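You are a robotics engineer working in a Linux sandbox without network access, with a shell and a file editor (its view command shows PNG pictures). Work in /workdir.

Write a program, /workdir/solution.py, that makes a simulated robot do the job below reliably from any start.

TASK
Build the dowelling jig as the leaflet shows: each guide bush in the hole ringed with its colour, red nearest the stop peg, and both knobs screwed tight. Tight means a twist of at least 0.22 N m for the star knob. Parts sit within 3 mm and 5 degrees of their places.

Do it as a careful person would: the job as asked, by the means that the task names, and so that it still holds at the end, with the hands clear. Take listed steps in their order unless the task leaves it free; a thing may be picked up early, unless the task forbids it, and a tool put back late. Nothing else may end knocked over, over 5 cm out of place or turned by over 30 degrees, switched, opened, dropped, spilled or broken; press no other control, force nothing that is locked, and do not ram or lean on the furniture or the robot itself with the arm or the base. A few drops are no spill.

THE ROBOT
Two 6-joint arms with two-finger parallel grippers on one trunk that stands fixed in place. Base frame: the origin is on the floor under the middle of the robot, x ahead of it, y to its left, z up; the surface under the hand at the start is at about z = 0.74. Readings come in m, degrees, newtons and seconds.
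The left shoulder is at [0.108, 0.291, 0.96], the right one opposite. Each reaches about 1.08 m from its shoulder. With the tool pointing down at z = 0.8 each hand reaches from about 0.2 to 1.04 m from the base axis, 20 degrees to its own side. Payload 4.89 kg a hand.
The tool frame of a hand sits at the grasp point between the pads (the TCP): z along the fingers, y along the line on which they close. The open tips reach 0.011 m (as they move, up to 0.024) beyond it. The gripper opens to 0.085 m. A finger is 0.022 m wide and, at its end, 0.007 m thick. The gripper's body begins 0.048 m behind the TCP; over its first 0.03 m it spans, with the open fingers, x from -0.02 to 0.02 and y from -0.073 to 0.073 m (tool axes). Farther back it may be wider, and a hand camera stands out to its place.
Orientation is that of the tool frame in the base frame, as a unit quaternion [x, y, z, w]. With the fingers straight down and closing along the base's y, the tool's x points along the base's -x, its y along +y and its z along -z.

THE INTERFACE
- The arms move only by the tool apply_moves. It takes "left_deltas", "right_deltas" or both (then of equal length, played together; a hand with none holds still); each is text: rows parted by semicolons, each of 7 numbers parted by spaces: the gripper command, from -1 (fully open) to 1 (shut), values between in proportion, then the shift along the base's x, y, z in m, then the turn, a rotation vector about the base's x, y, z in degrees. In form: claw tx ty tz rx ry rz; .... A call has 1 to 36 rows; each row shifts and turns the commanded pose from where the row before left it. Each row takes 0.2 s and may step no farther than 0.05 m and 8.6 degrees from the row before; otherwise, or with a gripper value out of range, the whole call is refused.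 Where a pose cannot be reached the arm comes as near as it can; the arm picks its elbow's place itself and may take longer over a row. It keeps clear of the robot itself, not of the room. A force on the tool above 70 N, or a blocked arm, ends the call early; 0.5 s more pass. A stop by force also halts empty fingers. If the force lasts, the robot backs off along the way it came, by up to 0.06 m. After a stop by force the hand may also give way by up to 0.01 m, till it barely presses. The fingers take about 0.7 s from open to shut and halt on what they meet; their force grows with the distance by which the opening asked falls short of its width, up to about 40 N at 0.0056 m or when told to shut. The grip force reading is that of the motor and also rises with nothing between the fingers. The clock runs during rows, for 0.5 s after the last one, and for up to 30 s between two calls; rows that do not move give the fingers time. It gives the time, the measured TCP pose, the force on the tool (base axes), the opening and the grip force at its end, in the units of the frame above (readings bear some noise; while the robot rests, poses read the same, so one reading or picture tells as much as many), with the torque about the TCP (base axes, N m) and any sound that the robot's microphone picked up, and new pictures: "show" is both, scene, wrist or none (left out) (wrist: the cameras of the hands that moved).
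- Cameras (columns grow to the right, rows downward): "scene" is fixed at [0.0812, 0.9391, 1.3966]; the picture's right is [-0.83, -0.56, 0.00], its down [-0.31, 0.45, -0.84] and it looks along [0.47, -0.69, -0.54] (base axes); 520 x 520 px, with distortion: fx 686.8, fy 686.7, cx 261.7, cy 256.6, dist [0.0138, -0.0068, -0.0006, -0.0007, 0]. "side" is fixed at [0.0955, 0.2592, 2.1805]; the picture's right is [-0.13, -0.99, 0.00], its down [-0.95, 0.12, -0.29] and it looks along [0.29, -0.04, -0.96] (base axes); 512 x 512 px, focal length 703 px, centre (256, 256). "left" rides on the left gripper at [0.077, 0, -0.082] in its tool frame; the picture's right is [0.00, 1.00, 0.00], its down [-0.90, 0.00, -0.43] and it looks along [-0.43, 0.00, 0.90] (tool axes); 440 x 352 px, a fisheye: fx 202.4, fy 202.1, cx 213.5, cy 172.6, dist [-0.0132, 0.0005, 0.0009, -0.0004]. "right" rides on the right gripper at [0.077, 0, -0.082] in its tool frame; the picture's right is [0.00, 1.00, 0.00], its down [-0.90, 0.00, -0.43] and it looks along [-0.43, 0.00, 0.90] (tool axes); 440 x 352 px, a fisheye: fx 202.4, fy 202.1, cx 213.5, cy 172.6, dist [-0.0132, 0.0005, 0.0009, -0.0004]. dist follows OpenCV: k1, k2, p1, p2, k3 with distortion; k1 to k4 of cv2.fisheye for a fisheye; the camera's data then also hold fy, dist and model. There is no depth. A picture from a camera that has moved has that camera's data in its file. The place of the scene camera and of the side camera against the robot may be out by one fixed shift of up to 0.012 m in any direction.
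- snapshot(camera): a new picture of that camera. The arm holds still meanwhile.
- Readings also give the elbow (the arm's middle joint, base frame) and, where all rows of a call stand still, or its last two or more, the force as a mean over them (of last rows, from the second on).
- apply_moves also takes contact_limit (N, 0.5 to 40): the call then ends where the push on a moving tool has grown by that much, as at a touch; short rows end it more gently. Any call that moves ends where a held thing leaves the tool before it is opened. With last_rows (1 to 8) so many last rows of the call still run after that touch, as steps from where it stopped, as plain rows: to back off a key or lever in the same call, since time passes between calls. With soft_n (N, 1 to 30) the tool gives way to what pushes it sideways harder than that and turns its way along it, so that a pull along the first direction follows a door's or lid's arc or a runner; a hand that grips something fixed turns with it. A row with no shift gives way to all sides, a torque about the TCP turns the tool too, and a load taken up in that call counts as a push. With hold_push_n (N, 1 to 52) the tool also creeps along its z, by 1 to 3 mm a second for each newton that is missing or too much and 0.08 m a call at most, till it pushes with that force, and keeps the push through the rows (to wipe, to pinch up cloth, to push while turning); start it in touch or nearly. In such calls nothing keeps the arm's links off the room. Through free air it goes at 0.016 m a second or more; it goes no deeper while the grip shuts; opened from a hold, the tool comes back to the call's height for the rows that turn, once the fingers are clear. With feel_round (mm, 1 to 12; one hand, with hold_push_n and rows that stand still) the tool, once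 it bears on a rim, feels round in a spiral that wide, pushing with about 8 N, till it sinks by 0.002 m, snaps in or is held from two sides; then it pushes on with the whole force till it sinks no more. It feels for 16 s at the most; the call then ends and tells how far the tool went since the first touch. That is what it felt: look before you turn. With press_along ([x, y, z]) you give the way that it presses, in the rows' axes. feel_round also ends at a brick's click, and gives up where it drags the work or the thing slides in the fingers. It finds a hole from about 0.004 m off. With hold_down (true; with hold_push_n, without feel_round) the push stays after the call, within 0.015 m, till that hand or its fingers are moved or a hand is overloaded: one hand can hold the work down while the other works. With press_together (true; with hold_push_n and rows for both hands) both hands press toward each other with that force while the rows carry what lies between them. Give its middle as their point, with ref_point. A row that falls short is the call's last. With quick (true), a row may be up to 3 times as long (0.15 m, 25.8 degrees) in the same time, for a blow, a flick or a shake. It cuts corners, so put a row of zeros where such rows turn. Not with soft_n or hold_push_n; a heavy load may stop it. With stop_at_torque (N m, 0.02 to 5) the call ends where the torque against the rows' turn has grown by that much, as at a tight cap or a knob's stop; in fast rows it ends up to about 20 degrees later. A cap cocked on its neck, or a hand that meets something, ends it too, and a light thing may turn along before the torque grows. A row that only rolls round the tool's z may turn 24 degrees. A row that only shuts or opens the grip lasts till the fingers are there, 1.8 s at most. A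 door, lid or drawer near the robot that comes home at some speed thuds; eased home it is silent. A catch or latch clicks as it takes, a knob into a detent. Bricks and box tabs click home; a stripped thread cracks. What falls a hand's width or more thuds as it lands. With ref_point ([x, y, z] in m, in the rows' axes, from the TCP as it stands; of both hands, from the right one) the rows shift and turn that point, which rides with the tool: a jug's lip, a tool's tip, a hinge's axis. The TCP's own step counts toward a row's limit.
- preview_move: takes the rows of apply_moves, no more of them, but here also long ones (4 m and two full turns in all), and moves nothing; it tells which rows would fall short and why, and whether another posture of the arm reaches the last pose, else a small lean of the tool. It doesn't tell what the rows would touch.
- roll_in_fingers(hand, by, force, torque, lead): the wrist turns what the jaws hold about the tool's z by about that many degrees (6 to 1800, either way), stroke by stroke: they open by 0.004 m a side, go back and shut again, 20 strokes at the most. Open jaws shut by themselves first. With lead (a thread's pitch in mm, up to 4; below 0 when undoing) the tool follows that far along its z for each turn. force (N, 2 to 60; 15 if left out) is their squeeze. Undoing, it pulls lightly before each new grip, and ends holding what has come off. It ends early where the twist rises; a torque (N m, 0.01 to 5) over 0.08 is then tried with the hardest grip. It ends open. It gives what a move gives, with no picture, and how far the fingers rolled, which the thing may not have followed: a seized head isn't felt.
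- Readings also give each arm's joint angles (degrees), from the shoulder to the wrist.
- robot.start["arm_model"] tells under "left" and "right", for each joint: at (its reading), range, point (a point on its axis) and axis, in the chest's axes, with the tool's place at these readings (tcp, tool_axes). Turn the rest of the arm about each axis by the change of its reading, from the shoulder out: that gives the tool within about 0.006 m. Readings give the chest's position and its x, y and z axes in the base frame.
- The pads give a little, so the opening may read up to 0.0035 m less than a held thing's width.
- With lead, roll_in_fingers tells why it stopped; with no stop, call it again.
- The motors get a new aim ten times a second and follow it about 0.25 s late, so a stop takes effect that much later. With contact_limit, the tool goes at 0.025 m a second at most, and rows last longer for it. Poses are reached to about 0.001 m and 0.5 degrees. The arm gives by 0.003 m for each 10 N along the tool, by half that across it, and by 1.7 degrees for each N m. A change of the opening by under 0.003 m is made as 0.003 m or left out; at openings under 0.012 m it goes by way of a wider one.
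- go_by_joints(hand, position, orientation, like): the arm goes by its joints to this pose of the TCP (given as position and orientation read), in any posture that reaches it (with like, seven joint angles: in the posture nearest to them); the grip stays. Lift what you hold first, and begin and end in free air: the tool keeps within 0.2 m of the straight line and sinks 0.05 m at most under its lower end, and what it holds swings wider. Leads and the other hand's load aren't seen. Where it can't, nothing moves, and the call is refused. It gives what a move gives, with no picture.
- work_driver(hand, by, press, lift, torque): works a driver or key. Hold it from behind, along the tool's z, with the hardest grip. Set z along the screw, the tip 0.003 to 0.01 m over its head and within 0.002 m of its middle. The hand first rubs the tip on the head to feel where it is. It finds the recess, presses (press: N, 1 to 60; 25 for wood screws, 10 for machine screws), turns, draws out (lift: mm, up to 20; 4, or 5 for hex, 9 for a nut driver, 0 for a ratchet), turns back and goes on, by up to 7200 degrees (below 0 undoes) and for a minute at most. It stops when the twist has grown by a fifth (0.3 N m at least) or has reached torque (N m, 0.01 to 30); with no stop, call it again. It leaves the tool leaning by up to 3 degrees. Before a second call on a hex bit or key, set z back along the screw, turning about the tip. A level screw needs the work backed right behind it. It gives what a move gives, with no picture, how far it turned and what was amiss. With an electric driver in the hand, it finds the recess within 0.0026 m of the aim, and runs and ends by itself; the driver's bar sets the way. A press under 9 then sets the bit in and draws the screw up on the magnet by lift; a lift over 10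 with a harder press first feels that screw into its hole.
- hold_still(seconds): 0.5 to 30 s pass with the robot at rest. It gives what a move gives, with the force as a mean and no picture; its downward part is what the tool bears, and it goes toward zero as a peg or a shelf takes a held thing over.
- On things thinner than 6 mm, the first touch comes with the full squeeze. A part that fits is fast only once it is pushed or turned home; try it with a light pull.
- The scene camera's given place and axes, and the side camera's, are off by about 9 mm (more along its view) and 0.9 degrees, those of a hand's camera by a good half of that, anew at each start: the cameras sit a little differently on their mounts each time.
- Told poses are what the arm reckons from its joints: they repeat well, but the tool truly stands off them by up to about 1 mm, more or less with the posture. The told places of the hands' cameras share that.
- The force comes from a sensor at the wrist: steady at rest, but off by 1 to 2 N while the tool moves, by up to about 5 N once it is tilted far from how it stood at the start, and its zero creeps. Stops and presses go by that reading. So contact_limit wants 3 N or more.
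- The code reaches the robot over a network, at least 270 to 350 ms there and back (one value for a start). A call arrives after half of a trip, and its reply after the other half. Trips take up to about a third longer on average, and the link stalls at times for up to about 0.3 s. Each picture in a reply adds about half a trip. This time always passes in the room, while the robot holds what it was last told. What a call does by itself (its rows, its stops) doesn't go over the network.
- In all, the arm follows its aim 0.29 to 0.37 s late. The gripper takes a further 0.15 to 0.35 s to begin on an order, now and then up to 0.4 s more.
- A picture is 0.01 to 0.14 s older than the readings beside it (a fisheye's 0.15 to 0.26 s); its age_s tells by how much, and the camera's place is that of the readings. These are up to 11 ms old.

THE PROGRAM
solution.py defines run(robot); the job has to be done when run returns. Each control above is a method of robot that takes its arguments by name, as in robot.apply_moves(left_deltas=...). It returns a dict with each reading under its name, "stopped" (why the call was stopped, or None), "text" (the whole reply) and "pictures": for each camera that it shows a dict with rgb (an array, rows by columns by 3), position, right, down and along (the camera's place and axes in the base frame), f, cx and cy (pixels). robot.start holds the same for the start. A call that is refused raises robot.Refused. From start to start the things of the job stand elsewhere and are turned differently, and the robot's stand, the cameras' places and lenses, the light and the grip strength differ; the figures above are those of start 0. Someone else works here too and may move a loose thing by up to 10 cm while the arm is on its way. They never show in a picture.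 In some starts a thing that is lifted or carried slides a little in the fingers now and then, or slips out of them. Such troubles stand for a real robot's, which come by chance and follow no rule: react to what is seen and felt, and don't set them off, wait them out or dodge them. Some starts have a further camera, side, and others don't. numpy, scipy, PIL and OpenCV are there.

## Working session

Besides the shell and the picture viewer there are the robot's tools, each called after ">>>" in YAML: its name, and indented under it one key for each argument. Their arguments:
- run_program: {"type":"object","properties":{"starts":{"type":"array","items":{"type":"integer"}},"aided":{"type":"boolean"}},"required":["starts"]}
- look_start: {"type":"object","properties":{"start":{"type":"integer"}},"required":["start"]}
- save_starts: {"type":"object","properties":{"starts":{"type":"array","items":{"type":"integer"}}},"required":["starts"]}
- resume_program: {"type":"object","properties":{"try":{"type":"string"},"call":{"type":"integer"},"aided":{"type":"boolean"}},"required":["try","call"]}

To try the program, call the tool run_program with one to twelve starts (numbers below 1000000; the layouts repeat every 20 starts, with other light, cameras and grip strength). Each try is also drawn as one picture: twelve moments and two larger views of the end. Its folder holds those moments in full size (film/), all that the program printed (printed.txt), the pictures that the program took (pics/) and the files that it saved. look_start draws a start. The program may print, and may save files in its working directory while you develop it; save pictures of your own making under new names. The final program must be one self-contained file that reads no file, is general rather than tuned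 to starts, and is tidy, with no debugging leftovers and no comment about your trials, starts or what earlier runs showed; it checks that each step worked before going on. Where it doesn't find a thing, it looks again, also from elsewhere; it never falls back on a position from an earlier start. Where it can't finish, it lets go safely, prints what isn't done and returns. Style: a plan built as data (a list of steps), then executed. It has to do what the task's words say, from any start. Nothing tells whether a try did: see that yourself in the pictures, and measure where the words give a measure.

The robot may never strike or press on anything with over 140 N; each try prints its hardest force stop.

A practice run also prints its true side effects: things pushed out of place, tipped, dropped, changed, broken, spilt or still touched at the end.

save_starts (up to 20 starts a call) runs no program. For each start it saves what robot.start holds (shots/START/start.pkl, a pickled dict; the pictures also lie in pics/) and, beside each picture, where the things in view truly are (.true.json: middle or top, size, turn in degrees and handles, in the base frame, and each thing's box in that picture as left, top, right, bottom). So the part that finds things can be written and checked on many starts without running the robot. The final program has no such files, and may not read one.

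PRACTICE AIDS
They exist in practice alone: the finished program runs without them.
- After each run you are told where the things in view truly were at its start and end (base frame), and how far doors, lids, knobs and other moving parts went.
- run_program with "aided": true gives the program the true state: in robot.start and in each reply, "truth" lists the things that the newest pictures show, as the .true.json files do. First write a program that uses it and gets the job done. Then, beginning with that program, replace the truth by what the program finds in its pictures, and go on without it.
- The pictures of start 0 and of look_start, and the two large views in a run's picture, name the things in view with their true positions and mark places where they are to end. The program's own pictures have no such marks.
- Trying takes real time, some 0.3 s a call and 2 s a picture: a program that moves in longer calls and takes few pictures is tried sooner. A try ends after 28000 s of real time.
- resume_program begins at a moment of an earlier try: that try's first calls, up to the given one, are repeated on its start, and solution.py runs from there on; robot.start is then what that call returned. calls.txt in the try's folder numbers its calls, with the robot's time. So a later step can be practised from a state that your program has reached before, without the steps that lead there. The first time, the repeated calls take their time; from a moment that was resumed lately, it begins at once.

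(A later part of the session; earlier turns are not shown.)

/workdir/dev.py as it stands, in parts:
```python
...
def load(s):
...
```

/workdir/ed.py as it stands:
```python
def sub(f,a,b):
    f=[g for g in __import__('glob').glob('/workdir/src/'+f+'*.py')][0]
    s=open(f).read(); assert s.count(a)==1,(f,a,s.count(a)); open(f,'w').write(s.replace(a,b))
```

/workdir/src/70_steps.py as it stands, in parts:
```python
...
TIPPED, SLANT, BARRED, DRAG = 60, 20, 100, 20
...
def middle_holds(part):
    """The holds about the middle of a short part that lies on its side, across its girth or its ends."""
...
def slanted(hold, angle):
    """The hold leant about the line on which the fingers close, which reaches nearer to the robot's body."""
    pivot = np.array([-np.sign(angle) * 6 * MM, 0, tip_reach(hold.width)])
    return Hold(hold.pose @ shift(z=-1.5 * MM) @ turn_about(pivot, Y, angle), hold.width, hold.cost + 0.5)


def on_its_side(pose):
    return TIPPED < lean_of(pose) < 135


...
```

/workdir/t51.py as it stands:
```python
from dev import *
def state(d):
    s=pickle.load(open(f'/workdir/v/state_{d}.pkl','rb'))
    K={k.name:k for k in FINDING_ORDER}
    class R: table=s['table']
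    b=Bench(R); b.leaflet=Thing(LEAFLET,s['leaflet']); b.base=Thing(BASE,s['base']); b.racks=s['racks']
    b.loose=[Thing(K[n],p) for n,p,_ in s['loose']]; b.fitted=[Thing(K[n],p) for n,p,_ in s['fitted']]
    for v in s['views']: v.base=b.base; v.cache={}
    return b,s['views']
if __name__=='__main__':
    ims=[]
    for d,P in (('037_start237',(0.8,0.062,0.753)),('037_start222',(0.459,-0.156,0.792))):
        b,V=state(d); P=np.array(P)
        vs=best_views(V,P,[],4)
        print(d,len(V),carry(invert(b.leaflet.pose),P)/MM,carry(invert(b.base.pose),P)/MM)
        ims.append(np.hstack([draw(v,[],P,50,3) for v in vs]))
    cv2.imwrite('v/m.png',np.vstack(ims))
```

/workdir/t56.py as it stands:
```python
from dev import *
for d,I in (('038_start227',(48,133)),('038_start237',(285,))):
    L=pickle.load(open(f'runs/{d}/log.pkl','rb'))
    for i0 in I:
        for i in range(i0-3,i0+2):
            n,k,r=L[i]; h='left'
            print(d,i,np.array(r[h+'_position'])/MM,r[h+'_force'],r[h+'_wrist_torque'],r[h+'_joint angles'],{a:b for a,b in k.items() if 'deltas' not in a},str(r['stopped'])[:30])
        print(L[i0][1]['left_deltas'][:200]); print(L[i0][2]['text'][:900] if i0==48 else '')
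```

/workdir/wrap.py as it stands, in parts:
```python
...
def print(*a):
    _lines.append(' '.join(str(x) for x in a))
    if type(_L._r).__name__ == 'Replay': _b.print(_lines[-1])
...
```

```bash
cd /workdir; sed -i "s/n,k,r=L\[i\]; h='left'/n,k,r=L[i]; h='left'\n            if n!='apply_moves': continue/" t56.py; python3 t56.py
```

```text
038_start227 46 [750.2 144.3 833. ] [0.6, 0.3, 0.8] [-0.02, 0.1, 0.02] [15.1, 40.3, 0.0, 89.8, 146.6, 101.4, 33.8] {'show': 'wrist'} None
038_start227 47 [765.4 149.5 787.2] [-0.6, -0.3, 7.3] [0.12, 0.25, 0.06] [14.5, 45.7, 0.0, 88.1, 150.3, 101.6, 33.6] {'show': 'wrist'} None
038_start227 48 [765.6 149.6 787.2] [0.9, -0.4, 2.6] [0.02, 0.14, 0.03] [14.5, 45.7, 0.0, 87.9, 149.9, 101.7, 33.7] {'show': 'none', 'contact_limit': 5} stopped in row 2 (left hand): 
038_start227 49 [764.9 149.4 839.8] [0.5, 0.4, 0.1] [-0.05, 0.08, -0.02] [14.5, 41.0, 0.0, 87.1, 144.6, 101.6, 33.7] {'show': 'none'} None
-0.11765 0.00100 0.00053 -0.00320 -0.03102 0.00018 0.08723; -0.11765 0.00100 0.00053 -0.00320 -0.03100 0.00018 0.08724; -0.11765 0.00100 0.00053 -0.00320 -0.03098 0.00018 0.08724; -0.11765 0.00100 0.0
t: 288.0
left_position: [0.7656, 0.1496, 0.7872]
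left_orientation: [-0.179, 0.968, 0.035, 0.17]
left_force: [0.9, -0.4, 2.6]
left_wrist_torque: [0.02, 0.14, 0.03]
left_grip_width: 0.0481
left_grasp_force: 0.0
left_joint angles: [14.5, 45.7, 0.0, 87.9, 149.9, 101.7, 33.7]
left_elbow: [0.353, 0.3369, 1.2571]
right_position: [0.4003, -0.4798, 0.9996]
right_orientation: [-0.004, 1.0, 0.0, -0.002]
right_force: [0.0, -0.4, 0.6]
right_wrist_torque: [0.08, -0.01, -0.02]
right_grip_width: 0.0853
right_grasp_force: 0.0
right_joint angles: [-32.7, -21.5, 0.0, 128.2, 106.5, 90.1, -33.2]
right_elbow: [-0.067, -0.3301, 1.3561]
left joints allow a turn about the tool's z of: [210.0, -140.0]
chest position: [0.0002, -0.0001, 0.9601]
chest axes: [[1.0, 0.0, 0.0], [0.0, 1.0, 0.0], [0.0, 0.0, 1.0]]
stopped in row 2 (left hand): the force on the tool changed by as much as was asked; the commanded pose now l
038_start227 131 [746.3 158.8 832.3] [0.7, 0.4, 1.2] [-0.04, 0.12, 0.01] [14.0, 39.4, 0.0, 91.8, 147.9, 101.2, -147.6] {'show': 'wrist'} None
038_start227 132 [761.7 164.4 788.2] [-2.1, -0.5, 7.3] [0.06, 0.14, 0.06] [13.3, 44.7, 0.0, 90.0, 151.6, 101.1, -148.3] {'show': 'wrist'} None
038_start227 133 [761.7 164.3 788.4] [0.9, -0.1, 2.9] [-0.01, 0.16, 0.02] [13.3, 44.6, 0.0, 90.1, 151.5, 101.0, -148.3] {'show': 'none', 'contact_limit': 5} stopped in row 2 (left hand): 
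038_start227 134 [761.3 164.7 838.9] [1.3, 0.3, 0.1] [-0.04, 0.17, 0.0] [13.1, 39.9, 0.0, 89.3, 146.1, 100.5, -148.4] {'show': 'none'} None
0.00000 0.00105 0.00044 -0.00336 -0.05261 -0.00994 -0.01618; 0.00000 0.00105 0.00044 -0.00336 -0.05261 -0.00995 -0.01618; 0.00000 0.00105 0.00044 -0.00336 -0.05261 -0.00996 -0.01618; 0.00000 0.00105 0

038_start237 283 [743.7 -87.7 833.9] [0.1, -2.0, 0.5] [0.21, 0.03, 0.13] [32.0, 54.6, 0.0, 60.3, 127.1, 105.7, -128.5] {'show': 'wrist'} None
038_start237 284 [757.1 -83.3 790. ] [-1.6, -2.5, 5.7] [0.28, 0.12, 0.16] [31.2, 58.7, 0.0, 59.6, 131.0, 105.7, -129.2] {'show': 'wrist'} None
038_start237 285 [757.3 -83.3 790. ] [0.2, -1.2, 1.0] [0.21, 0.07, 0.12] [31.3, 58.7, 0.0, 59.5, 130.9, 105.7, -129.3] {'show': 'none', 'contact_limit': 5} stopped in row 2 (left hand): 
038_start237 286 [757.  -83.4 840.1] [0.7, -1.7, -0.3] [0.17, 0.08, 0.1] [31.2, 55.2, 0.0, 58.5, 126.4, 105.7, -129.3] {'show': 'none'} None
0.22353 0.00126 0.00057 -0.00353 0.01816 0.02121 -0.00463; 0.22353 0.00126 0.00057 -0.00353 0.01816 0.02122 -0.00463; 0.22353 0.00126 0.00057 -0.00353 0.01816 0.02122 -0.00463; 0.22353 0.00126 0.00057
```

```bash
cd /workdir; python3 - <<'EOF'
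from ed import sub
sub('70', "for x in (-5, 0, 5) for yaw in (0, 180)])", "for x in (-8, -4, 0, 4, 8) for yaw in (0, 180)])")
EOF
time python3 t54.py
```

```text
leaflet [ 0.8  -0.03  0.74] -95.43382939440879
('right', array([-0.  , 17.46, 17.03]), 38, 0, 'gap base 2.1 leaflet 12.9')
('left', array([-0.47, 19.53, 17.51]), 38, 20, 'gap base 9.3 leaflet 8.6')
('left', array([-0.47, 19.53, 17.51]), 38, 20, 'gap base 9.7 leaflet 9.4')
('left', array([ 4.  , 15.85, 17.75]), 48, 0, 'gap base -0.0 leaflet 9.2')
('left', array([-0.18, 18.02, 17.75]), 42, 20, 'gap base -0.3 leaflet 13.3')
[-4.51 -3.77 -2.17 -1.57 -1.5  -1.34 -0.05  1.95  2.33  2.64  3.78  4.26  4.39  4.5   5.42  5.44  5.6   6.46  6.64  6.8   7.4   8.33  9.09 10.16]
real	0m25.982s
user	0m22.878s
sys	0m3.308s
```

```bash
cd /workdir; cp src/70_steps.py v/70_keep.py; python3 - <<'EOF'
from ed import sub
sub('70', '''    if hemmed_in and on_its_side(part.pose) and not kind.long:
        holds = middle_holds(part)
    for hold in holds + [slanted(hold, angle) for hold in holds for angle in (-SLANT, SLANT)]:
''', '''    slants = [-SLANT, SLANT]
    if hemmed_in and on_its_side(part.pose) and not kind.long:
        holds, slants = middle_holds(part), slants + [-SLANT / 2, SLANT / 2]
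    for hold in holds + [slanted(hold, angle) for hold in holds for angle in slants]:
''')
EOF
time python3 t54.py
```

```text
leaflet [ 0.8  -0.03  0.74] -95.43382939440879
('right', array([-0.  , 17.46, 17.03]), 38, 0, 'gap base 2.1 leaflet 12.9')
('left', array([-0.47, 19.53, 17.51]), 38, 20, 'gap base 9.3 leaflet 8.6')
('left', array([-0.47, 19.53, 17.51]), 38, 20, 'gap base 9.7 leaflet 9.4')
('left', array([ 3.94, 18.04, 17.75]), 48, 10, 'gap base 0.6 leaflet 13.2')
('left', array([ 3.94, 18.04, 17.75]), 48, 10, 'gap base 1.9 leaflet 11.8')
[-3.77 -3.2  -2.36 -1.57 -1.34  2.38  2.81  3.33  3.42  3.46  3.88  5.16  5.42  6.46  6.64  6.82  6.95  7.4   7.49  7.94  8.31  9.46 10.16 13.14]
real	0m39.598s
user	0m34.665s
sys	0m5.131s
```

```bash
cd /workdir; cat final.sh; bash final.sh; python3 lint.py; wc -l solution.py; grep -n "DEV\|robot.log\|open(" solution.py; awk 'length>120' solution.py | head; cp -r src src_039
```

```text
cd /workdir; cat src/[0-9]*.py | grep -v '# DEV$' | python3 -c "
import sys,re
open('solution.py','w').write(re.sub(r'\n{4,}', '\n\n\n', sys.stdin.read()))"
python3 -c "import solution"; cp solution.py final_copy.py
lines 1819 False long: []
unused def run
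undefined []
1819 solution.py
```

>>> run_program:
  starts: [300,301,302,303,305,306,307,309,311,313,315,319]

```text
start 300: the program ran to its end; ended at 1297 s after 265 calls; force stops 3, the hardest at 70 N; side effects: none; picture: runs/039_start300/film.png
truly, at the start (base frame, m): black jig base middle [0.581, 0.124, 0.787], turned 71.0 degrees; stop peg middle [0.474, 0.481, 0.758], turned -26.0 degrees; cherry fence middle [0.4, 0.228, 0.751], turned 100.0 degrees; red guide bush middle [0.748, 0.067, 0.753], turned -166.0 degrees; yellow guide bush middle [0.5, 0.379, 0.753], turned 116.0 degrees; blue guide bush middle [0.559, 0.43, 0.753], turned -159.0 degrees; maple guide bar middle [0.656, 0.492, 0.749], turned 74.0 degrees; walnut spacer middle [0.585, -0.206, 0.757], turned 157.0 degrees; wide washer middle [0.47, -0.123, 0.763], turned -90.0 degrees; walnut spacer middle [0.364, -0.015, 0.757], turned 139.0 degrees; wide washer middle [0.47, -0.187, 0.763], turned -90.0 degrees; star knob middle [0.708, -0.199, 0.751], turned -127.0 degrees; star knob middle [0.679, -0.078, 0.751], turned 61.0 degrees; dowelling jig leaflet middle [0.885, 0.161, 0.873], turned -86.0 degrees
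truly, at the end (base frame, m): black jig base middle [0.592, 0.141, 0.787], turned 67.0 degrees; stop peg middle [0.549, 0.081, 0.768], turned -151.0 degrees; cherry fence middle [0.546, 0.161, 0.77], turned -113.0 degrees; red guide bush middle [0.556, 0.107, 0.814], turned 171.0 degrees; yellow guide bush middle [0.574, 0.149, 0.814], turned 97.0 degrees; blue guide bush middle [0.591, 0.19, 0.814], turned -119.0 degrees; maple guide bar middle [0.574, 0.148, 0.807], turned 67.0 degrees; walnut spacer middle [0.613, 0.245, 0.781], turned 172.0 degrees; wide washer middle [0.533, 0.053, 0.817], turned -111.0 degrees; walnut spacer middle [0.533, 0.052, 0.781], turned 164.0 degrees; wide washer middle [0.614, 0.245, 0.817], turned 81.0 degrees; star knob middle [0.614, 0.246, 0.83], turned -85.0 degrees; star knob middle [0.532, 0.052, 0.83], turned 97.0 degrees
Trouble: the washer slipped out of the fingers.
Trouble: a move was stopped: stopped in row 13 (left hand): the force on the tool passed its limit at 70 N (the readings are from after the stop); the commanded pose is now the measured one.
Trouble: a move was stopped: stopped in row 3 (left hand): the force on the tool passed its limit at 70 N (the readings are from after the stop); the commanded pose is now the measured one.
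Trouble: a move was stopped: stopped in row 4 (left hand): the force on the tool passed its limit at 70 N (the readings are from after the stop); the commanded pose is now the measured one.
Trouble: the washer is not where it was.
The jig is built.

start 301: the program ran to its end; ended at 1273 s after 246 calls; force stops 0; side effects: none; picture: runs/039_start301/film.png
truly, at the start (base frame, m): black jig base middle [0.661, 0.036, 0.787], turned 168.0 degrees; stop peg middle [0.542, -0.103, 0.758], turned 40.0 degrees; cherry fence middle [0.449, -0.076, 0.761], turned -109.0 degrees; red guide bush middle [0.437, 0.222, 0.753], turned -164.0 degrees; yellow guide bush middle [0.593, 0.364, 0.753], turned 25.0 degrees; blue guide bush middle [0.731, 0.236, 0.753], turned 61.0 degrees; maple guide bar middle [0.627, 0.293, 0.749], turned 0.0 degrees; walnut spacer middle [0.451, -0.303, 0.757], turned 118.0 degrees; wide washer middle [0.52, -0.273, 0.763], turned -90.0 degrees; walnut spacer middle [0.751, -0.304, 0.757], turned 170.0 degrees; wide washer middle [0.52, -0.337, 0.763], turned -90.0 degrees; star knob middle [0.727, -0.194, 0.751], turned -8.0 degrees; star knob middle [0.629, -0.377, 0.751], turned 98.0 degrees; dowelling jig leaflet middle [0.949, -0.116, 0.873], turned -98.0 degrees
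truly, at the end (base frame, m): black jig base middle [0.662, 0.036, 0.787], turned 164.0 degrees; stop peg middle [0.727, 0.001, 0.768], turned 10.0 degrees; cherry fence middle [0.648, -0.012, 0.771], turned 164.0 degrees; red guide bush middle [0.7, 0.005, 0.814], turned -180.0 degrees; yellow guide bush middle [0.657, 0.016, 0.814], turned -5.0 degrees; blue guide bush middle [0.614, 0.029, 0.814], turned 132.0 degrees; maple guide bar middle [0.657, 0.017, 0.807], turned 164.0 degrees; walnut spacer middle [0.556, 0.046, 0.781], turned -167.0 degrees; wide washer middle [0.757, -0.012, 0.817], turned -76.0 degrees; walnut spacer middle [0.758, -0.012, 0.781], turned -121.0 degrees; wide washer middle [0.556, 0.046, 0.817], turned -78.0 degrees; star knob middle [0.757, -0.012, 0.83], turned -49.0 degrees; star knob middle [0.555, 0.046, 0.83], turned 72.0 degrees
Trouble: the guide bar is held so that the hand cannot get to its place.
Trouble: the star knob slipped out of the fingers.
The jig is built.

start 302: the program ran to its end; ended at 992 s after 207 calls; force stops 0; side effects: none; picture: runs/039_start302/film.png
truly, at the start (base frame, m): black jig base middle [0.421, -0.102, 0.787], turned -177.0 degrees; stop peg middle [0.6, 0.066, 0.758], turned 2.0 degrees; cherry fence middle [0.433, 0.226, 0.764], turned 84.0 degrees; red guide bush middle [0.28, 0.089, 0.753], turned -44.0 degrees; yellow guide bush middle [0.589, 0.168, 0.753], turned -170.0 degrees; blue guide bush middle [0.548, 0.022, 0.753], turned 175.0 degrees; maple guide bar middle [0.656, 0.364, 0.749], turned 31.0 degrees; walnut spacer middle [0.425, -0.326, 0.757], turned 106.0 degrees; wide washer middle [0.37, -0.223, 0.763], turned -90.0 degrees; walnut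 spacer middle [0.401, -0.394, 0.757], turned 67.0 degrees; wide washer middle [0.37, -0.287, 0.763], turned -90.0 degrees; star knob middle [0.427, 0.019, 0.751], turned 11.0 degrees; star knob middle [0.553, -0.246, 0.751], turned -45.0 degrees; dowelling jig leaflet middle [0.785, -0.03, 0.873], turned -96.0 degrees
truly, at the end (base frame, m): black jig base middle [0.422, -0.107, 0.787], turned 177.0 degrees; stop peg middle [0.494, -0.126, 0.768], turned -15.0 degrees; cherry fence middle [0.42, -0.157, 0.771], turned -2.0 degrees; red guide bush middle [0.466, -0.129, 0.814], turned -122.0 degrees; yellow guide bush middle [0.421, -0.126, 0.814], turned -98.0 degrees; blue guide bush middle [0.376, -0.124, 0.814], turned 113.0 degrees; maple guide bar middle [0.421, -0.127, 0.807], turned 177.0 degrees; walnut spacer middle [0.526, -0.132, 0.781], turned -150.0 degrees; wide washer middle [0.526, -0.132, 0.817], turned -153.0 degrees; walnut spacer middle [0.316, -0.122, 0.781], turned 165.0 degrees; wide washer middle [0.317, -0.122, 0.817], turned -77.0 degrees; star knob middle [0.316, -0.122, 0.83], turned 26.0 degrees; star knob middle [0.526, -0.132, 0.83], turned -93.0 degrees
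Trouble: the red bush is not where it was.
The jig is built.

start 303: the program ran to its end; ended at 1240 s after 281 calls; force stops 0; side effects: none; picture: runs/039_start303/film.png
truly, at the start (base frame, m): black jig base middle [0.495, -0.04, 0.787], turned -90.0 degrees; stop peg middle [0.279, 0.273, 0.758], turned 81.0 degrees; cherry fence middle [0.335, 0.13, 0.765], turned -90.0 degrees; red guide bush middle [0.427, 0.136, 0.753], turned 156.0 degrees; yellow guide bush middle [0.645, -0.106, 0.753], turned -112.0 degrees; blue guide bush middle [0.387, -0.12, 0.753], turned -22.0 degrees; maple guide bar middle [0.627, 0.324, 0.749], turned -87.0 degrees; walnut spacer middle [0.461, -0.379, 0.757], turned 48.0 degrees; wide washer middle [0.37, -0.273, 0.763], turned -90.0 degrees; walnut spacer middle [0.581, -0.263, 0.757], turned 125.0 degrees; wide washer middle [0.37, -0.337, 0.763], turned -90.0 degrees; star knob middle [0.468, -0.282, 0.751], turned -12.0 degrees; star knob middle [0.299, -0.317, 0.751], turned 108.0 degrees; dowelling jig leaflet middle [0.793, -0.061, 0.873], turned -91.0 degrees
truly, at the end (base frame, m): black jig base middle [0.497, -0.042, 0.787], turned -92.0 degrees; stop peg middle [0.515, 0.03, 0.768], turned 21.0 degrees; cherry fence middle [0.547, -0.043, 0.771], turned -92.0 degrees; red guide bush middle [0.518, 0.002, 0.814], turned -161.0 degrees; yellow guide bush middle [0.517, -0.043, 0.814], turned -39.0 degrees; blue guide bush middle [0.516, -0.088, 0.814], turned 67.0 degrees; maple guide bar middle [0.517, -0.043, 0.807], turned -92.0 degrees; walnut spacer middle [0.514, -0.147, 0.781], turned -115.0 degrees; wide washer middle [0.519, 0.062, 0.817], turned -32.0 degrees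; walnut spacer middle [0.52, 0.063, 0.781], turned 125.0 degrees; wide washer middle [0.513, -0.147, 0.817], turned -16.0 degrees; star knob middle [0.514, -0.147, 0.83], turned 57.0 degrees; star knob middle [0.52, 0.063, 0.83], turned -121.0 degrees; short maple side middle [0.55, 0.805, 0.749], turned -180.0 degrees
Trouble: the star knob is not where it was.
Trouble: the first knob has to be moved to open ground first.
The jig is built.

start 305: the program ran to its end; ended at 1005 s after 203 calls; force stops 0; side effects: none; picture: runs/039_start305/film.png
truly, at the start (base frame, m): black jig base middle [0.671, -0.058, 0.787], turned -97.0 degrees; stop peg middle [0.534, 0.073, 0.75], turned -39.0 degrees; cherry fence middle [0.485, 0.08, 0.765], turned -90.0 degrees; red guide bush middle [0.552, -0.059, 0.753], turned 155.0 degrees; yellow guide bush middle [0.545, -0.174, 0.753], turned 148.0 degrees; blue guide bush middle [0.554, 0.01, 0.753], turned 173.0 degrees; maple guide bar middle [0.648, 0.303, 0.749], turned 136.0 degrees; walnut spacer middle [0.464, -0.373, 0.757], turned 101.0 degrees; wide washer middle [0.52, -0.323, 0.763], turned -90.0 degrees; walnut spacer middle [0.468, -0.195, 0.757], turned -140.0 degrees; wide washer middle [0.52, -0.387, 0.763], turned -90.0 degrees; star knob middle [0.707, -0.239, 0.751], turned 172.0 degrees; star knob middle [0.579, -0.254, 0.751], turned 109.0 degrees
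truly, at the end (base frame, m): black jig base middle [0.669, -0.059, 0.787], turned -97.0 degrees; stop peg middle [0.693, 0.011, 0.768], turned 21.0 degrees; cherry fence middle [0.719, -0.065, 0.77], turned -97.0 degrees; red guide bush middle [0.694, -0.017, 0.814], turned 179.0 degrees; yellow guide bush middle [0.689, -0.062, 0.814], turned -143.0 degrees; blue guide bush middle [0.684, -0.107, 0.814], turned -133.0 degrees; maple guide bar middle [0.689, -0.062, 0.807], turned -96.0 degrees; walnut spacer middle [0.676, -0.166, 0.781], turned 99.0 degrees; wide washer middle [0.701, 0.043, 0.817], turned -37.0 degrees; walnut spacer middle [0.701, 0.043, 0.781], turned -163.0 degrees; wide washer middle [0.676, -0.165, 0.817], turned -22.0 degrees; star knob middle [0.701, 0.043, 0.83], turned 115.0 degrees; star knob middle [0.677, -0.165, 0.83], turned 106.0 degrees
The jig is built.

start 306: the program ran to its end; ended at 1014 s after 205 calls; force stops 0; side effects: none; picture: runs/039_start306/film.png
truly, at the start (base frame, m): black jig base middle [0.603, -0.083, 0.787], turned 86.0 degrees; stop peg middle [0.639, 0.191, 0.758], turned 7.0 degrees; cherry fence middle [0.442, 0.076, 0.764], turned -104.0 degrees; red guide bush middle [0.364, 0.131, 0.753], turned 37.0 degrees; yellow guide bush middle [0.739, 0.358, 0.753], turned 43.0 degrees; blue guide bush middle [0.507, 0.295, 0.753], turned -30.0 degrees; maple guide bar middle [0.647, 0.428, 0.749], turned 176.0 degrees; walnut spacer middle [0.367, -0.246, 0.757], turned 72.0 degrees; wide washer middle [0.47, -0.223, 0.763], turned -90.0 degrees; walnut spacer middle [0.489, -0.14, 0.757], turned 18.0 degrees; wide washer middle [0.47, -0.287, 0.763], turned -90.0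 degrees; star knob middle [0.712, 0.105, 0.751], turned -30.0 degrees; star knob middle [0.694, -0.38, 0.751], turned -82.0 degrees
truly, at the end (base frame, m): black jig base middle [0.596, -0.082, 0.787], turned 83.0 degrees; cherry fence middle [0.546, -0.076, 0.771], turned -98.0 degrees; red guide bush middle [0.57, -0.124, 0.814], turned 1.0 degrees; yellow guide bush middle [0.576, -0.08, 0.814], turned -40.0 degrees; blue guide bush middle [0.582, -0.035, 0.814], turned -67.0 degrees; maple guide bar middle [0.576, -0.08, 0.807], turned 83.0 degrees; walnut spacer middle [0.59, 0.024, 0.781], turned -133.0 degrees; wide washer middle [0.562, -0.183, 0.817], turned -83.0 degrees; walnut spacer middle [0.562, -0.184, 0.781], turned 6.0 degrees; wide washer middle [0.59, 0.024, 0.817], turned -32.0 degrees; star knob middle [0.59, 0.024, 0.83], turned -130.0 degrees; star knob middle [0.562, -0.184, 0.83], turned -12.0 degrees
The jig is built.

start 307: the program ran to its end; ended at 1067 s after 216 calls; force stops 0; side effects: none; picture: runs/039_start307/film.png
truly, at the start (base frame, m): black jig base middle [0.687, 0.114, 0.787], turned 93.0 degrees; stop peg middle [0.556, 0.231, 0.758], turned 22.0 degrees; cherry fence middle [0.471, 0.124, 0.759], turned 30.0 degrees; red guide bush middle [0.485, 0.436, 0.753], turned -84.0 degrees; yellow guide bush middle [0.717, 0.443, 0.753], turned -53.0 degrees; blue guide bush middle [0.541, -0.005, 0.753], turned -18.0 degrees; maple guide bar middle [0.683, 0.372, 0.749], turned -7.0 degrees; walnut spacer middle [0.528, -0.337, 0.757], turned 26.0 degrees; wide washer middle [0.47, -0.173, 0.763], turned -90.0 degrees; walnut spacer middle [0.632, -0.076, 0.757], turned -33.0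 degrees; wide washer middle [0.47, -0.237, 0.763], turned -90.0 degrees; star knob middle [0.407, -0.022, 0.751], turned 124.0 degrees; star knob middle [0.562, -0.132, 0.751], turned -66.0 degrees; dowelling jig leaflet middle [0.9, 0.073, 0.873], turned -88.0 degrees
truly, at the end (base frame, m): black jig base middle [0.68, 0.112, 0.787], turned 88.0 degrees; stop peg middle [0.661, 0.04, 0.768], turned 35.0 degrees; cherry fence middle [0.63, 0.113, 0.771], turned 88.0 degrees; red guide bush middle [0.658, 0.068, 0.814], turned -146.0 degrees; yellow guide bush middle [0.66, 0.113, 0.814], turned -146.0 degrees; blue guide bush middle [0.662, 0.158, 0.814], turned -80.0 degrees; maple guide bar middle [0.66, 0.113, 0.807], turned 88.0 degrees; walnut spacer middle [0.663, 0.217, 0.781], turned 23.0 degrees; wide washer middle [0.656, 0.008, 0.817], turned -77.0 degrees; walnut spacer middle [0.656, 0.008, 0.781], turned -96.0 degrees; wide washer middle [0.664, 0.217, 0.817], turned -92.0 degrees; star knob middle [0.663, 0.217, 0.83], turned 62.0 degrees; star knob middle [0.656, 0.007, 0.83], turned -3.0 degrees
Trouble: the guide bar is not where it was.
The jig is built.

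start 309: the program ran to its end; ended at 1178 s after 240 calls; force stops 0; side effects: none; picture: runs/039_start309/film.png
truly, at the start (base frame, m): black jig base middle [0.631, 0.001, 0.787], turned -93.0 degrees; stop peg middle [0.533, 0.215, 0.75], turned 57.0 degrees; cherry fence middle [0.427, 0.161, 0.751], turned -77.0 degrees; red guide bush middle [0.8, -0.083, 0.753], turned -76.0 degrees; yellow guide bush middle [0.47, -0.018, 0.753], turned 51.0 degrees; blue guide bush middle [0.814, 0.094, 0.753], turned -160.0 degrees; maple guide bar middle [0.604, 0.377, 0.749], turned 103.0 degrees; walnut spacer middle [0.569, -0.201, 0.757], turned -67.0 degrees; wide washer middle [0.52, -0.273, 0.763], turned -90.0 degrees; walnut spacer middle [0.454, -0.251, 0.757], turned 31.0 degrees; wide washer middle [0.52, -0.337, 0.763], turned -90.0 degrees; star knob middle [0.646, -0.446, 0.751], turned -13.0 degrees; star knob middle [0.887, -0.343, 0.751], turned 160.0 degrees
truly, at the end (base frame, m): black jig base middle [0.631, 0.001, 0.787], turned -93.0 degrees; stop peg middle [0.651, 0.072, 0.768], turned -88.0 degrees; cherry fence middle [0.681, -0.001, 0.771], turned 87.0 degrees; red guide bush middle [0.653, 0.045, 0.814], turned -49.0 degrees; yellow guide bush middle [0.651, 0.0, 0.814], turned 79.0 degrees; blue guide bush middle [0.649, -0.045, 0.814], turned 107.0 degrees; maple guide bar middle [0.651, 0.0, 0.807], turned -93.0 degrees; walnut spacer middle [0.656, 0.105, 0.781], turned -81.0 degrees; wide washer middle [0.656, 0.106, 0.817], turned -30.0 degrees; walnut spacer middle [0.647, -0.104, 0.781], turned -150.0 degrees; wide washer middle [0.647, -0.104, 0.817], turned -32.0 degrees; star knob middle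 [0.646, -0.104, 0.83], turned 148.0 degrees; star knob middle [0.656, 0.105, 0.83], turned -121.0 degrees
Trouble: the star knob slipped out of the fingers.
The jig is built.

start 311: the program ran to its end; ended at 1093 s after 222 calls; force stops 0; side effects: none; picture: runs/039_start311/film.png
truly, at the start (base frame, m): black jig base middle [0.695, 0.11, 0.787], turned -90.0 degrees; stop peg middle [0.798, 0.098, 0.758], turned -59.0 degrees; cherry fence middle [0.49, 0.322, 0.759], turned 89.0 degrees; red guide bush middle [0.64, 0.472, 0.753], turned -5.0 degrees; yellow guide bush middle [0.639, 0.358, 0.754], turned 125.0 degrees; blue guide bush middle [0.487, 0.158, 0.753], turned 90.0 degrees; maple guide bar middle [0.808, 0.437, 0.749], turned 16.0 degrees; walnut spacer middle [0.565, -0.055, 0.757], turned 34.0 degrees; wide washer middle [0.57, -0.123, 0.763], turned -90.0 degrees; walnut spacer middle [0.769, -0.079, 0.757], turned 39.0 degrees; wide washer middle [0.57, -0.187, 0.763], turned -90.0 degrees; star knob middle [0.819, -0.222, 0.751], turned -121.0 degrees; star knob middle [0.833, 0.011, 0.751], turned -151.0 degrees
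truly, at the end (base frame, m): black jig base middle [0.685, 0.108, 0.787], turned -92.0 degrees; stop peg middle [0.704, 0.18, 0.768], turned -150.0 degrees; cherry fence middle [0.735, 0.107, 0.771], turned 88.0 degrees; red guide bush middle [0.707, 0.153, 0.814], turned -21.0 degrees; yellow guide bush middle [0.706, 0.108, 0.814], turned 32.0 degrees; blue guide bush middle [0.704, 0.063, 0.814], turned -16.0 degrees; maple guide bar middle [0.706, 0.108, 0.807], turned -92.0 degrees; walnut spacer middle [0.703, 0.003, 0.781], turned -26.0 degrees; wide washer middle [0.709, 0.212, 0.817], turned -76.0 degrees; walnut spacer middle [0.709, 0.212, 0.781], turned 73.0 degrees; wide washer middle [0.702, 0.003, 0.817], turned -46.0 degrees; star knob middle [0.702, 0.003, 0.83], turned -68.0 degrees; star knob middle [0.708, 0.212, 0.83], turned 178.0 degrees
Trouble: the fence slipped out of the fingers.
The jig is built.

start 313: the program ran to its end; ended at 929 s after 189 calls; force stops 0; side effects: none; picture: runs/039_start313/film.png
truly, at the start (base frame, m): black jig base middle [0.581, -0.004, 0.787], turned 102.0 degrees; stop peg middle [0.756, 0.022, 0.758], turned -1.0 degrees; cherry fence middle [0.393, -0.039, 0.762], turned 73.0 degrees; red guide bush middle [0.717, 0.118, 0.753], turned 41.0 degrees; yellow guide bush middle [0.412, 0.272, 0.753], turned 40.0 degrees; blue guide bush middle [0.756, -0.045, 0.753], turned 119.0 degrees; maple guide bar middle [0.545, 0.36, 0.749], turned 171.0 degrees; walnut spacer middle [0.471, -0.225, 0.757], turned -177.0 degrees; wide washer middle [0.47, -0.273, 0.763], turned -90.0 degrees; walnut spacer middle [0.406, -0.297, 0.757], turned -72.0 degrees; wide washer middle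 [0.47, -0.337, 0.763], turned -90.0 degrees; star knob middle [0.602, -0.207, 0.751], turned -92.0 degrees; star knob middle [0.668, -0.342, 0.751], turned -97.0 degrees; dowelling jig leaflet middle [0.912, -0.057, 0.873], turned -89.0 degrees
truly, at the end (base frame, m): black jig base middle [0.584, -0.003, 0.787], turned 104.0 degrees; stop peg middle [0.586, -0.077, 0.768], turned 91.0 degrees; cherry fence middle [0.535, -0.015, 0.771], turned 104.0 degrees; red guide bush middle [0.575, -0.052, 0.814], turned 69.0 degrees; yellow guide bush middle [0.564, -0.008, 0.814], turned -37.0 degrees; blue guide bush middle [0.554, 0.036, 0.814], turned -138.0 degrees; maple guide bar middle [0.564, -0.008, 0.807], turned 103.0 degrees; walnut spacer middle [0.59, -0.11, 0.781], turned 109.0 degrees; wide washer middle [0.589, -0.11, 0.817], turned -54.0 degrees; walnut spacer middle [0.54, 0.094, 0.781], turned -63.0 degrees; wide washer middle [0.54, 0.094, 0.817], turned -20.0 degrees; star knob middle [0.589, -0.11, 0.83], turned -113.0 degrees; star knob middle [0.54, 0.094, 0.83], turned -49.0 degrees
The jig is built.

start 315: the program ran to its end; ended at 969 s after 200 calls; force stops 0; side effects: none; picture: runs/039_start315/film.png
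truly, at the start (base frame, m): black jig base middle [0.667, -0.084, 0.787], turned -136.0 degrees; stop peg middle [0.441, -0.15, 0.758], turned -97.0 degrees; cherry fence middle [0.45, 0.139, 0.751], turned 88.0 degrees; red guide bush middle [0.641, 0.333, 0.753], turned -48.0 degrees; yellow guide bush middle [0.658, 0.176, 0.753], turned 39.0 degrees; blue guide bush middle [0.436, -0.067, 0.753], turned -81.0 degrees; maple guide bar middle [0.673, 0.248, 0.749], turned -7.0 degrees; walnut spacer middle [0.615, -0.426, 0.757], turned 136.0 degrees; wide washer middle [0.52, -0.323, 0.763], turned -90.0 degrees; walnut spacer middle [0.794, -0.375, 0.757], turned -25.0 degrees; wide washer middle [0.52, -0.387, 0.763], turned -90.0 degrees; star knob middle [0.691, -0.379, 0.751], turned 10.0 degrees; star knob middle [0.447, -0.262, 0.751], turned -65.0 degrees
truly, at the end (base frame, m): black jig base middle [0.664, -0.077, 0.787], turned -139.0 degrees; stop peg middle [0.729, -0.041, 0.768], turned -99.0 degrees; cherry fence middle [0.697, -0.114, 0.771], turned -139.0 degrees; red guide bush middle [0.712, -0.062, 0.814], turned -97.0 degrees; yellow guide bush middle [0.678, -0.092, 0.814], turned 154.0 degrees; blue guide bush middle [0.644, -0.121, 0.814], turned -68.0 degrees; maple guide bar middle [0.678, -0.092, 0.807], turned -139.0 degrees; walnut spacer middle [0.599, -0.161, 0.781], turned 104.0 degrees; wide washer middle [0.756, -0.022, 0.817], turned -80.0 degrees; walnut spacer middle [0.757, -0.023, 0.781], turned -72.0 degrees; wide washer middle [0.599, -0.161, 0.817], turned -47.0 degrees; star knob middle [0.757, -0.023, 0.83], turned 10.0 degrees; star knob middle [0.599, -0.161, 0.83], turned -54.0 degrees
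The jig is built.

start 319: the program ran to its end; ended at 898 s after 191 calls; force stops 0; side effects: none; picture: runs/039_start319/film.png
truly, at the start (base frame, m): black jig base middle [0.733, -0.063, 0.787], turned -95.0 degrees; stop peg middle [0.783, 0.382, 0.758], turned -94.0 degrees; cherry fence middle [0.532, 0.169, 0.759], turned -92.0 degrees; red guide bush middle [0.681, 0.152, 0.753], turned -71.0 degrees; yellow guide bush middle [0.588, 0.024, 0.753], turned 118.0 degrees; blue guide bush middle [0.511, -0.045, 0.753], turned -71.0 degrees; maple guide bar middle [0.616, 0.465, 0.749], turned 54.0 degrees; walnut spacer middle [0.612, -0.157, 0.757], turned -114.0 degrees; wide washer middle [0.52, -0.173, 0.763], turned -90.0 degrees; walnut spacer middle [0.569, -0.341, 0.757], turned -63.0 degrees; wide washer middle [0.52, -0.237, 0.763], turned -90.0 degrees; star knob middle [0.437, -0.074, 0.751], turned -143.0 degrees; star knob middle [0.809, -0.304, 0.751], turned -118.0 degrees; dowelling jig leaflet middle [0.937, 0.092, 0.873], turned -87.0 degrees
truly, at the end (base frame, m): black jig base middle [0.735, -0.061, 0.787], turned -99.0 degrees; stop peg middle [0.762, 0.008, 0.768], turned -170.0 degrees; cherry fence middle [0.784, -0.069, 0.771], turned 81.0 degrees; red guide bush middle [0.761, -0.02, 0.814], turned -110.0 degrees; yellow guide bush middle [0.754, -0.064, 0.814], turned 138.0 degrees; blue guide bush middle [0.747, -0.108, 0.814], turned -20.0 degrees; maple guide bar middle [0.754, -0.064, 0.807], turned -99.0 degrees; walnut spacer middle [0.771, 0.039, 0.781], turned -119.0 degrees; wide washer middle [0.771, 0.04, 0.817], turned -84.0 degrees; walnut spacer middle [0.739, -0.167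, 0.781], turned -73.0 degrees; wide washer middle [0.738, -0.167, 0.817], turned -39.0 degrees; star knob middle [0.771, 0.039, 0.83], turned -129.0 degrees; star knob middle [0.738, -0.168, 0.83], turned -69.0 degrees
The jig is built.
```

```bash
cd /workdir; ls runs/039_start300 runs/039_start300/film; ls runs/039_start300/pics | tail -5; grep -n -i "70 N\|left the\|stopped" runs/039_start300/calls.txt | cut -c1-260 | tail -30; head -5 runs/039_start300/calls.txt | cut -c1-400
```

```text
runs/039_start300:
calls.txt
film
film.png
pics
printed.txt
solution.py

runs/039_start300/film:
00_0s.png
01_30s.png
02_120s.png
03_155s.png
04_198s.png
05_280s.png
06_349s.png
07_486s.png
08_624s.png
09_794s.png
10_1180s.png
11_1297s.png
303_right.png
312_right.json
312_right.png
313_right.json
313_right.png
1 2.8 s apply_moves
2 6.1 s apply_moves
3 9.4 s apply_moves
4 13.9 s apply_moves
5 18.4 s apply_moves
```

View /workdir/runs/039_start300/film.png

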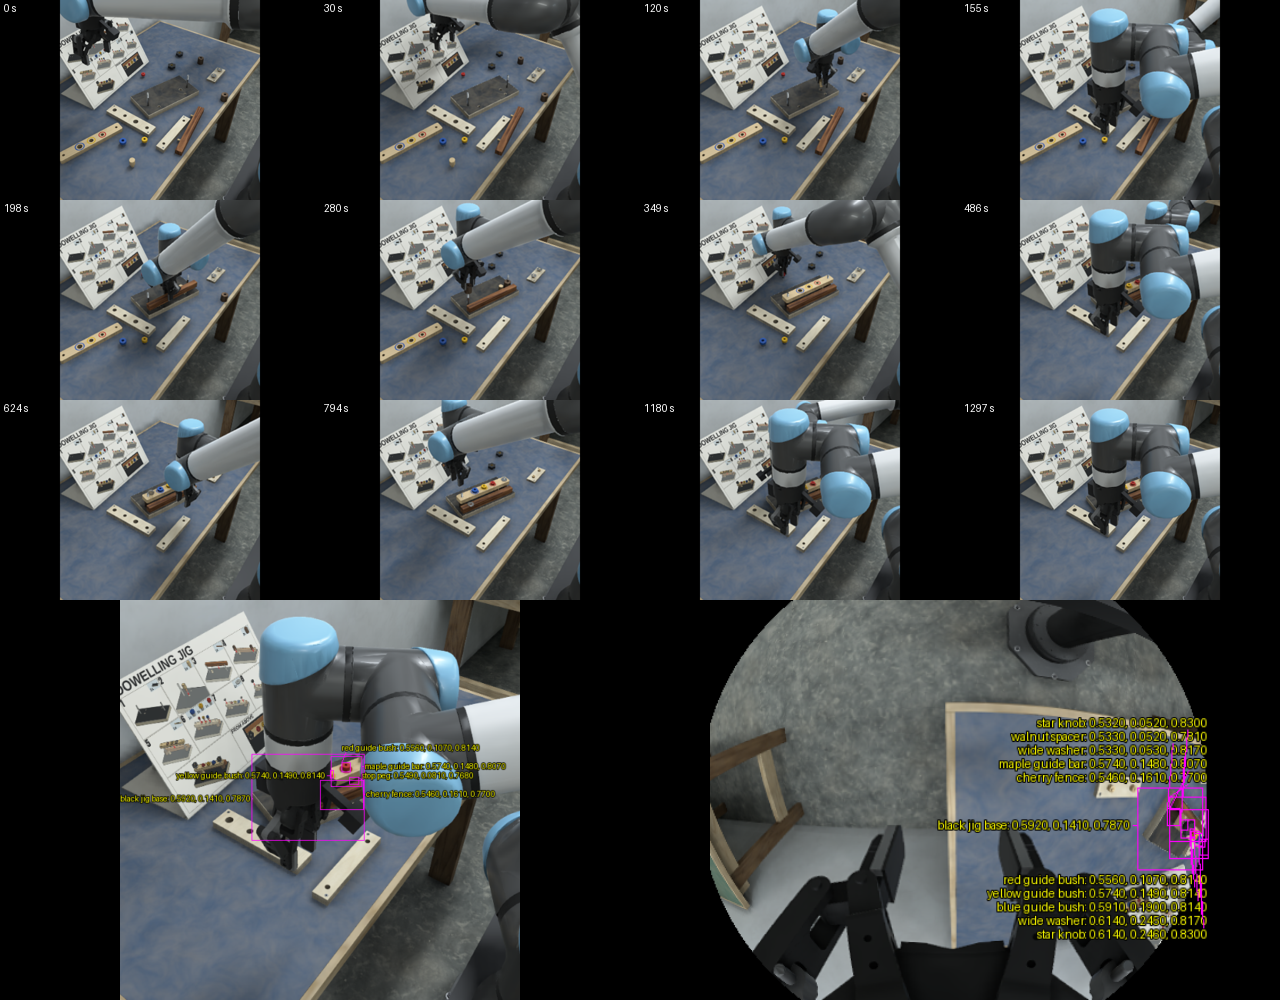

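```bash
cd /workdir; sed -n '160,225p' runs/039_start300/calls.txt | cut -c1-120 | awk '{printf "%s | ", $0} NR%3==0{print ""}'; echo; python3 - <<'EOF'
import json,glob,numpy as np
np.set_printoptions(precision=3,suppress=True)
for f in sorted(glob.glob('/workdir/runs/039_start300/pics/*.json')):
    n=int(f.split('/')[-1][:3])
    if n>=185 and n<=275:
        j=json.load(open(f)); print(f.split('/')[-1],np.array(j['position']),np.array(j['along']))
EOF
```

```text
160 527.1 s apply_moves | 161 529.5 s apply_moves | 162 531.9 s apply_moves | 
163 534.5 s apply_moves | 164 538.9 s apply_moves | 165 542.4 s apply_moves | 
166 545.7 s apply_moves | 167 550.1 s apply_moves | 168 554.6 s apply_moves | 
169 559.1 s apply_moves | 170 563.6 s apply_moves | 171 566.4 s apply_moves | 
172 569.9 s apply_moves | 173 591.8 s apply_moves | 174 595.7 s apply_moves | 
175 602.0 s apply_moves | 176 606.4 s apply_moves | 177 612.7 s apply_moves | 
178 617.8 s apply_moves | 179 624.1 s apply_moves | 180 627.6 s apply_moves | 
181 634.0 s apply_moves | 182 655.0 s preview_move | 183 658.3 s apply_moves | 
184 660.0 s preview_move | 185 662.9 s apply_moves | 186 664.4 s apply_moves | 
187 665.9 s preview_move | 188 669.5 s apply_moves | 189 671.2 s apply_moves | 
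190 672.8 s preview_move | 191 677.8 s apply_moves | 192 680.3 s apply_moves | 
193 684.9 s apply_moves | 194 688.4 s apply_moves | 195 691.7 s apply_moves | 
196 696.1 s apply_moves | 197 700.6 s apply_moves | 198 705.1 s apply_moves | 
199 709.6 s apply_moves | 200 712.5 s apply_moves | 201 716.0 s apply_moves | 
202 736.6 s apply_moves | 203 740.5 s apply_moves | 204 746.9 s apply_moves | 
205 750.2 s apply_moves | 206 756.1 s apply_moves | 207 761.8 s apply_moves | 
208 768.1 s apply_moves | 209 794.2 s apply_moves | 210 800.1 s apply_moves | 
211 802.4 s preview_move | 212 805.7 s apply_moves | 213 807.8 s apply_moves | 
214 809.8 s apply_moves | 215 812.3 s apply_moves | 216 814.2 s apply_moves | 
217 818.7 s apply_moves | 218 822.2 s apply_moves | 219 827.2 s apply_moves | 
220 830.5 s apply_moves | 221 833.8 s apply_moves | 222 845.6 s apply_moves | 
223 849.3 s apply_moves | 224 851.5 s apply_moves | 225 853.4 s apply_moves | 

185_left.json [ 0.429 -0.121  0.925] [ 0.221 -0.374 -0.901]
186_left.json [ 0.432 -0.122  0.876] [ 0.209 -0.371 -0.905]
191_left.json [0.556 0.169 1.021] [ 0.326  0.284 -0.902]
192_left.json [0.538 0.176 0.949] [ 0.326  0.283 -0.902]
198_left.json [0.56  0.183 1.042] [ 0.276  0.327 -0.904]
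199_left.json [0.56  0.269 1.041] [ 0.277 -0.331 -0.902]
200_left.json [0.343 0.16  1.032] [ 0.432 -0.002 -0.902]
200_right.json [ 0.342 -0.159  1.033] [ 0.428 -0.002 -0.904]
202_left.json [0.344 0.419 1.031] [ 0.429  0.    -0.903]
202_right.json [ 0.342 -0.42   1.032] [ 0.433  0.002 -0.901]
203_left.json [0.564 0.244 1.032] [-0.08   0.422 -0.903]
203_right.json [ 0.563 -0.244  1.033] [-0.071 -0.426 -0.902]
204_left.json [0.523 0.319 1.032] [ 0.428 -0.001 -0.904]
204_right.json [ 0.522 -0.32   1.033] [ 0.427 -0.001 -0.904]
205_left.json [0.565 0.394 1.031] [-0.08  -0.425 -0.901]
205_right.json [ 0.564 -0.396  1.032] [-0.079  0.423 -0.903]
206_left.json [0.523 0.139 1.03 ] [ 0.432  0.005 -0.902]
206_right.json [ 0.522 -0.14   1.033] [ 0.428 -0.004 -0.904]
207_left.json [0.703 0.14  1.031] [ 0.432 -0.    -0.902]
207_right.json [ 0.703 -0.139  1.033] [ 0.429 -0.004 -0.903]
208_left.json [0.724 0.42  1.032] [ 0.426 -0.001 -0.904]
208_right.json [ 0.723 -0.42   1.033] [ 0.429  0.002 -0.903]
211_left.json [0.71  0.739 0.952] [ 0.114 -0.419 -0.901]
212_left.json [0.71  0.628 0.951] [ 0.108  0.419 -0.902]
213_left.json [0.351 0.625 0.953] [ 0.107  0.412 -0.905]
214_left.json [0.35  0.736 0.951] [ 0.111 -0.418 -0.901]
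215_left.json [0.428 0.249 0.952] [ 0.109 -0.418 -0.902]
216_left.json [0.426 0.138 0.951] [ 0.109  0.411 -0.905]
218_left.json [0.502 0.28  0.952] [ 0.11   0.419 -0.901]
219_left.json [0.502 0.392 0.952] [ 0.113 -0.417 -0.902]
221_left.json [0.544 0.281 0.938] [ 0.363 -0.216 -0.906]
224_left.json [0.544 0.281 0.936] [ 0.37  -0.224 -0.902]
225_left.json [0.545 0.282 0.926] [ 0.373 -0.23  -0.899]
227_left.json [0.542 0.28  0.935] [ 0.372 -0.221 -0.901]
228_left.json [0.55  0.288 0.89 ] [ 0.379 -0.219 -0.899]
230_left.json [0.559 0.192 0.926] [ 0.297  0.312 -0.902]
231_left.json [0.576 0.203 1.042] [ 0.273  0.324 -0.906]
232_left.json [0.576 0.291 1.041] [ 0.279 -0.335 -0.9  ]
233_left.json [0.344 0.159 1.031] [ 0.432  0.003 -0.902]
233_right.json [ 0.342 -0.159  1.034] [ 0.43   0.002 -0.903]
234_left.json [0.343 0.42  1.032] [ 0.429 -0.    -0.903]
234_right.json [ 0.344 -0.42   1.032] [ 0.429 -0.001 -0.903]
235_left.json [0.564 0.243 1.031] [-0.075  0.426 -0.902]
235_right.json [ 0.564 -0.244  1.032] [-0.072 -0.427 -0.901]
237_left.json [0.524 0.32  1.032] [ 0.431 -0.001 -0.902]
237_right.json [ 0.523 -0.32   1.033] [ 0.429 -0.004 -0.903]
238_left.json [0.563 0.395 1.03 ] [-0.07  -0.427 -0.902]
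238_right.json [ 0.562 -0.396  1.032] [-0.072  0.421 -0.904]
239_left.json [0.524 0.14  1.032] [ 0.427 -0.004 -0.904]
239_right.json [ 0.523 -0.14   1.032] [ 0.429  0.003 -0.903]
240_left.json [0.703 0.139 1.031] [ 0.433 -0.001 -0.901]
240_right.json [ 0.702 -0.141  1.033] [ 0.429  0.003 -0.903]
241_left.json [0.724 0.419 1.032] [ 0.43  -0.    -0.902]
241_right.json [ 0.722 -0.42   1.032] [ 0.434  0.001 -0.901]
244_left.json [0.56  0.292 0.972] [ 0.113 -0.413 -0.904]
245_left.json [0.559 0.182 0.973] [ 0.111  0.414 -0.903]
246_left.json [ 0.519 -0.005  0.998] [ 0.114  0.414 -0.903]
247_left.json [0.52  0.105 0.998] [ 0.111 -0.419 -0.901]
248_left.json [0.699 0.738 0.952] [ 0.111 -0.415 -0.903]
249_left.json [0.699 0.629 0.952] [ 0.105  0.413 -0.904]
250_left.json [0.597 0.191 1.002] [ 0.114  0.413 -0.903]
252_left.json [0.598 0.301 1.001] [ 0.111 -0.419 -0.901]
254_left.json [0.508 0.277 0.953] [ 0.373 -0.216 -0.902]
255_left.json [0.508 0.277 0.902] [ 0.373 -0.216 -0.902]
259_left.json [0.557 0.171 1.022] [ 0.323  0.273 -0.906]
261_right.json [0.551 0.072 1.083] [ 0.212  0.369 -0.905]
262_right.json [0.523 0.121 1.083] [ 0.427 -0.    -0.904]
263_right.json [0.552 0.172 1.083] [ 0.216 -0.378 -0.9  ]
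266_left.json [0.55  0.198 0.955] [ 0.339  0.261 -0.904]
272_left.json [0.577 0.2   1.001] [ 0.275  0.328 -0.904]
273_left.json [0.577 0.287 1.001] [ 0.278 -0.333 -0.901]
```

```bash
cd /workdir; python3 - <<'EOF'
import cv2,numpy as np
d='/workdir/runs/039_start300/pics/'
ims=[]
for n in (191,192,198,199,218,221,225,228,230,231,254,255):
    im=cv2.imread(f'{d}{n}_left.png'); cv2.putText(im,str(n),(60,25),0,0.7,(0,255,255),2); ims.append(im)
cv2.imwrite('/workdir/v/m.png',np.vstack([np.hstack(ims[i:i+4]) for i in range(0,12,4)]))
EOF
```

```text
(no output)
```

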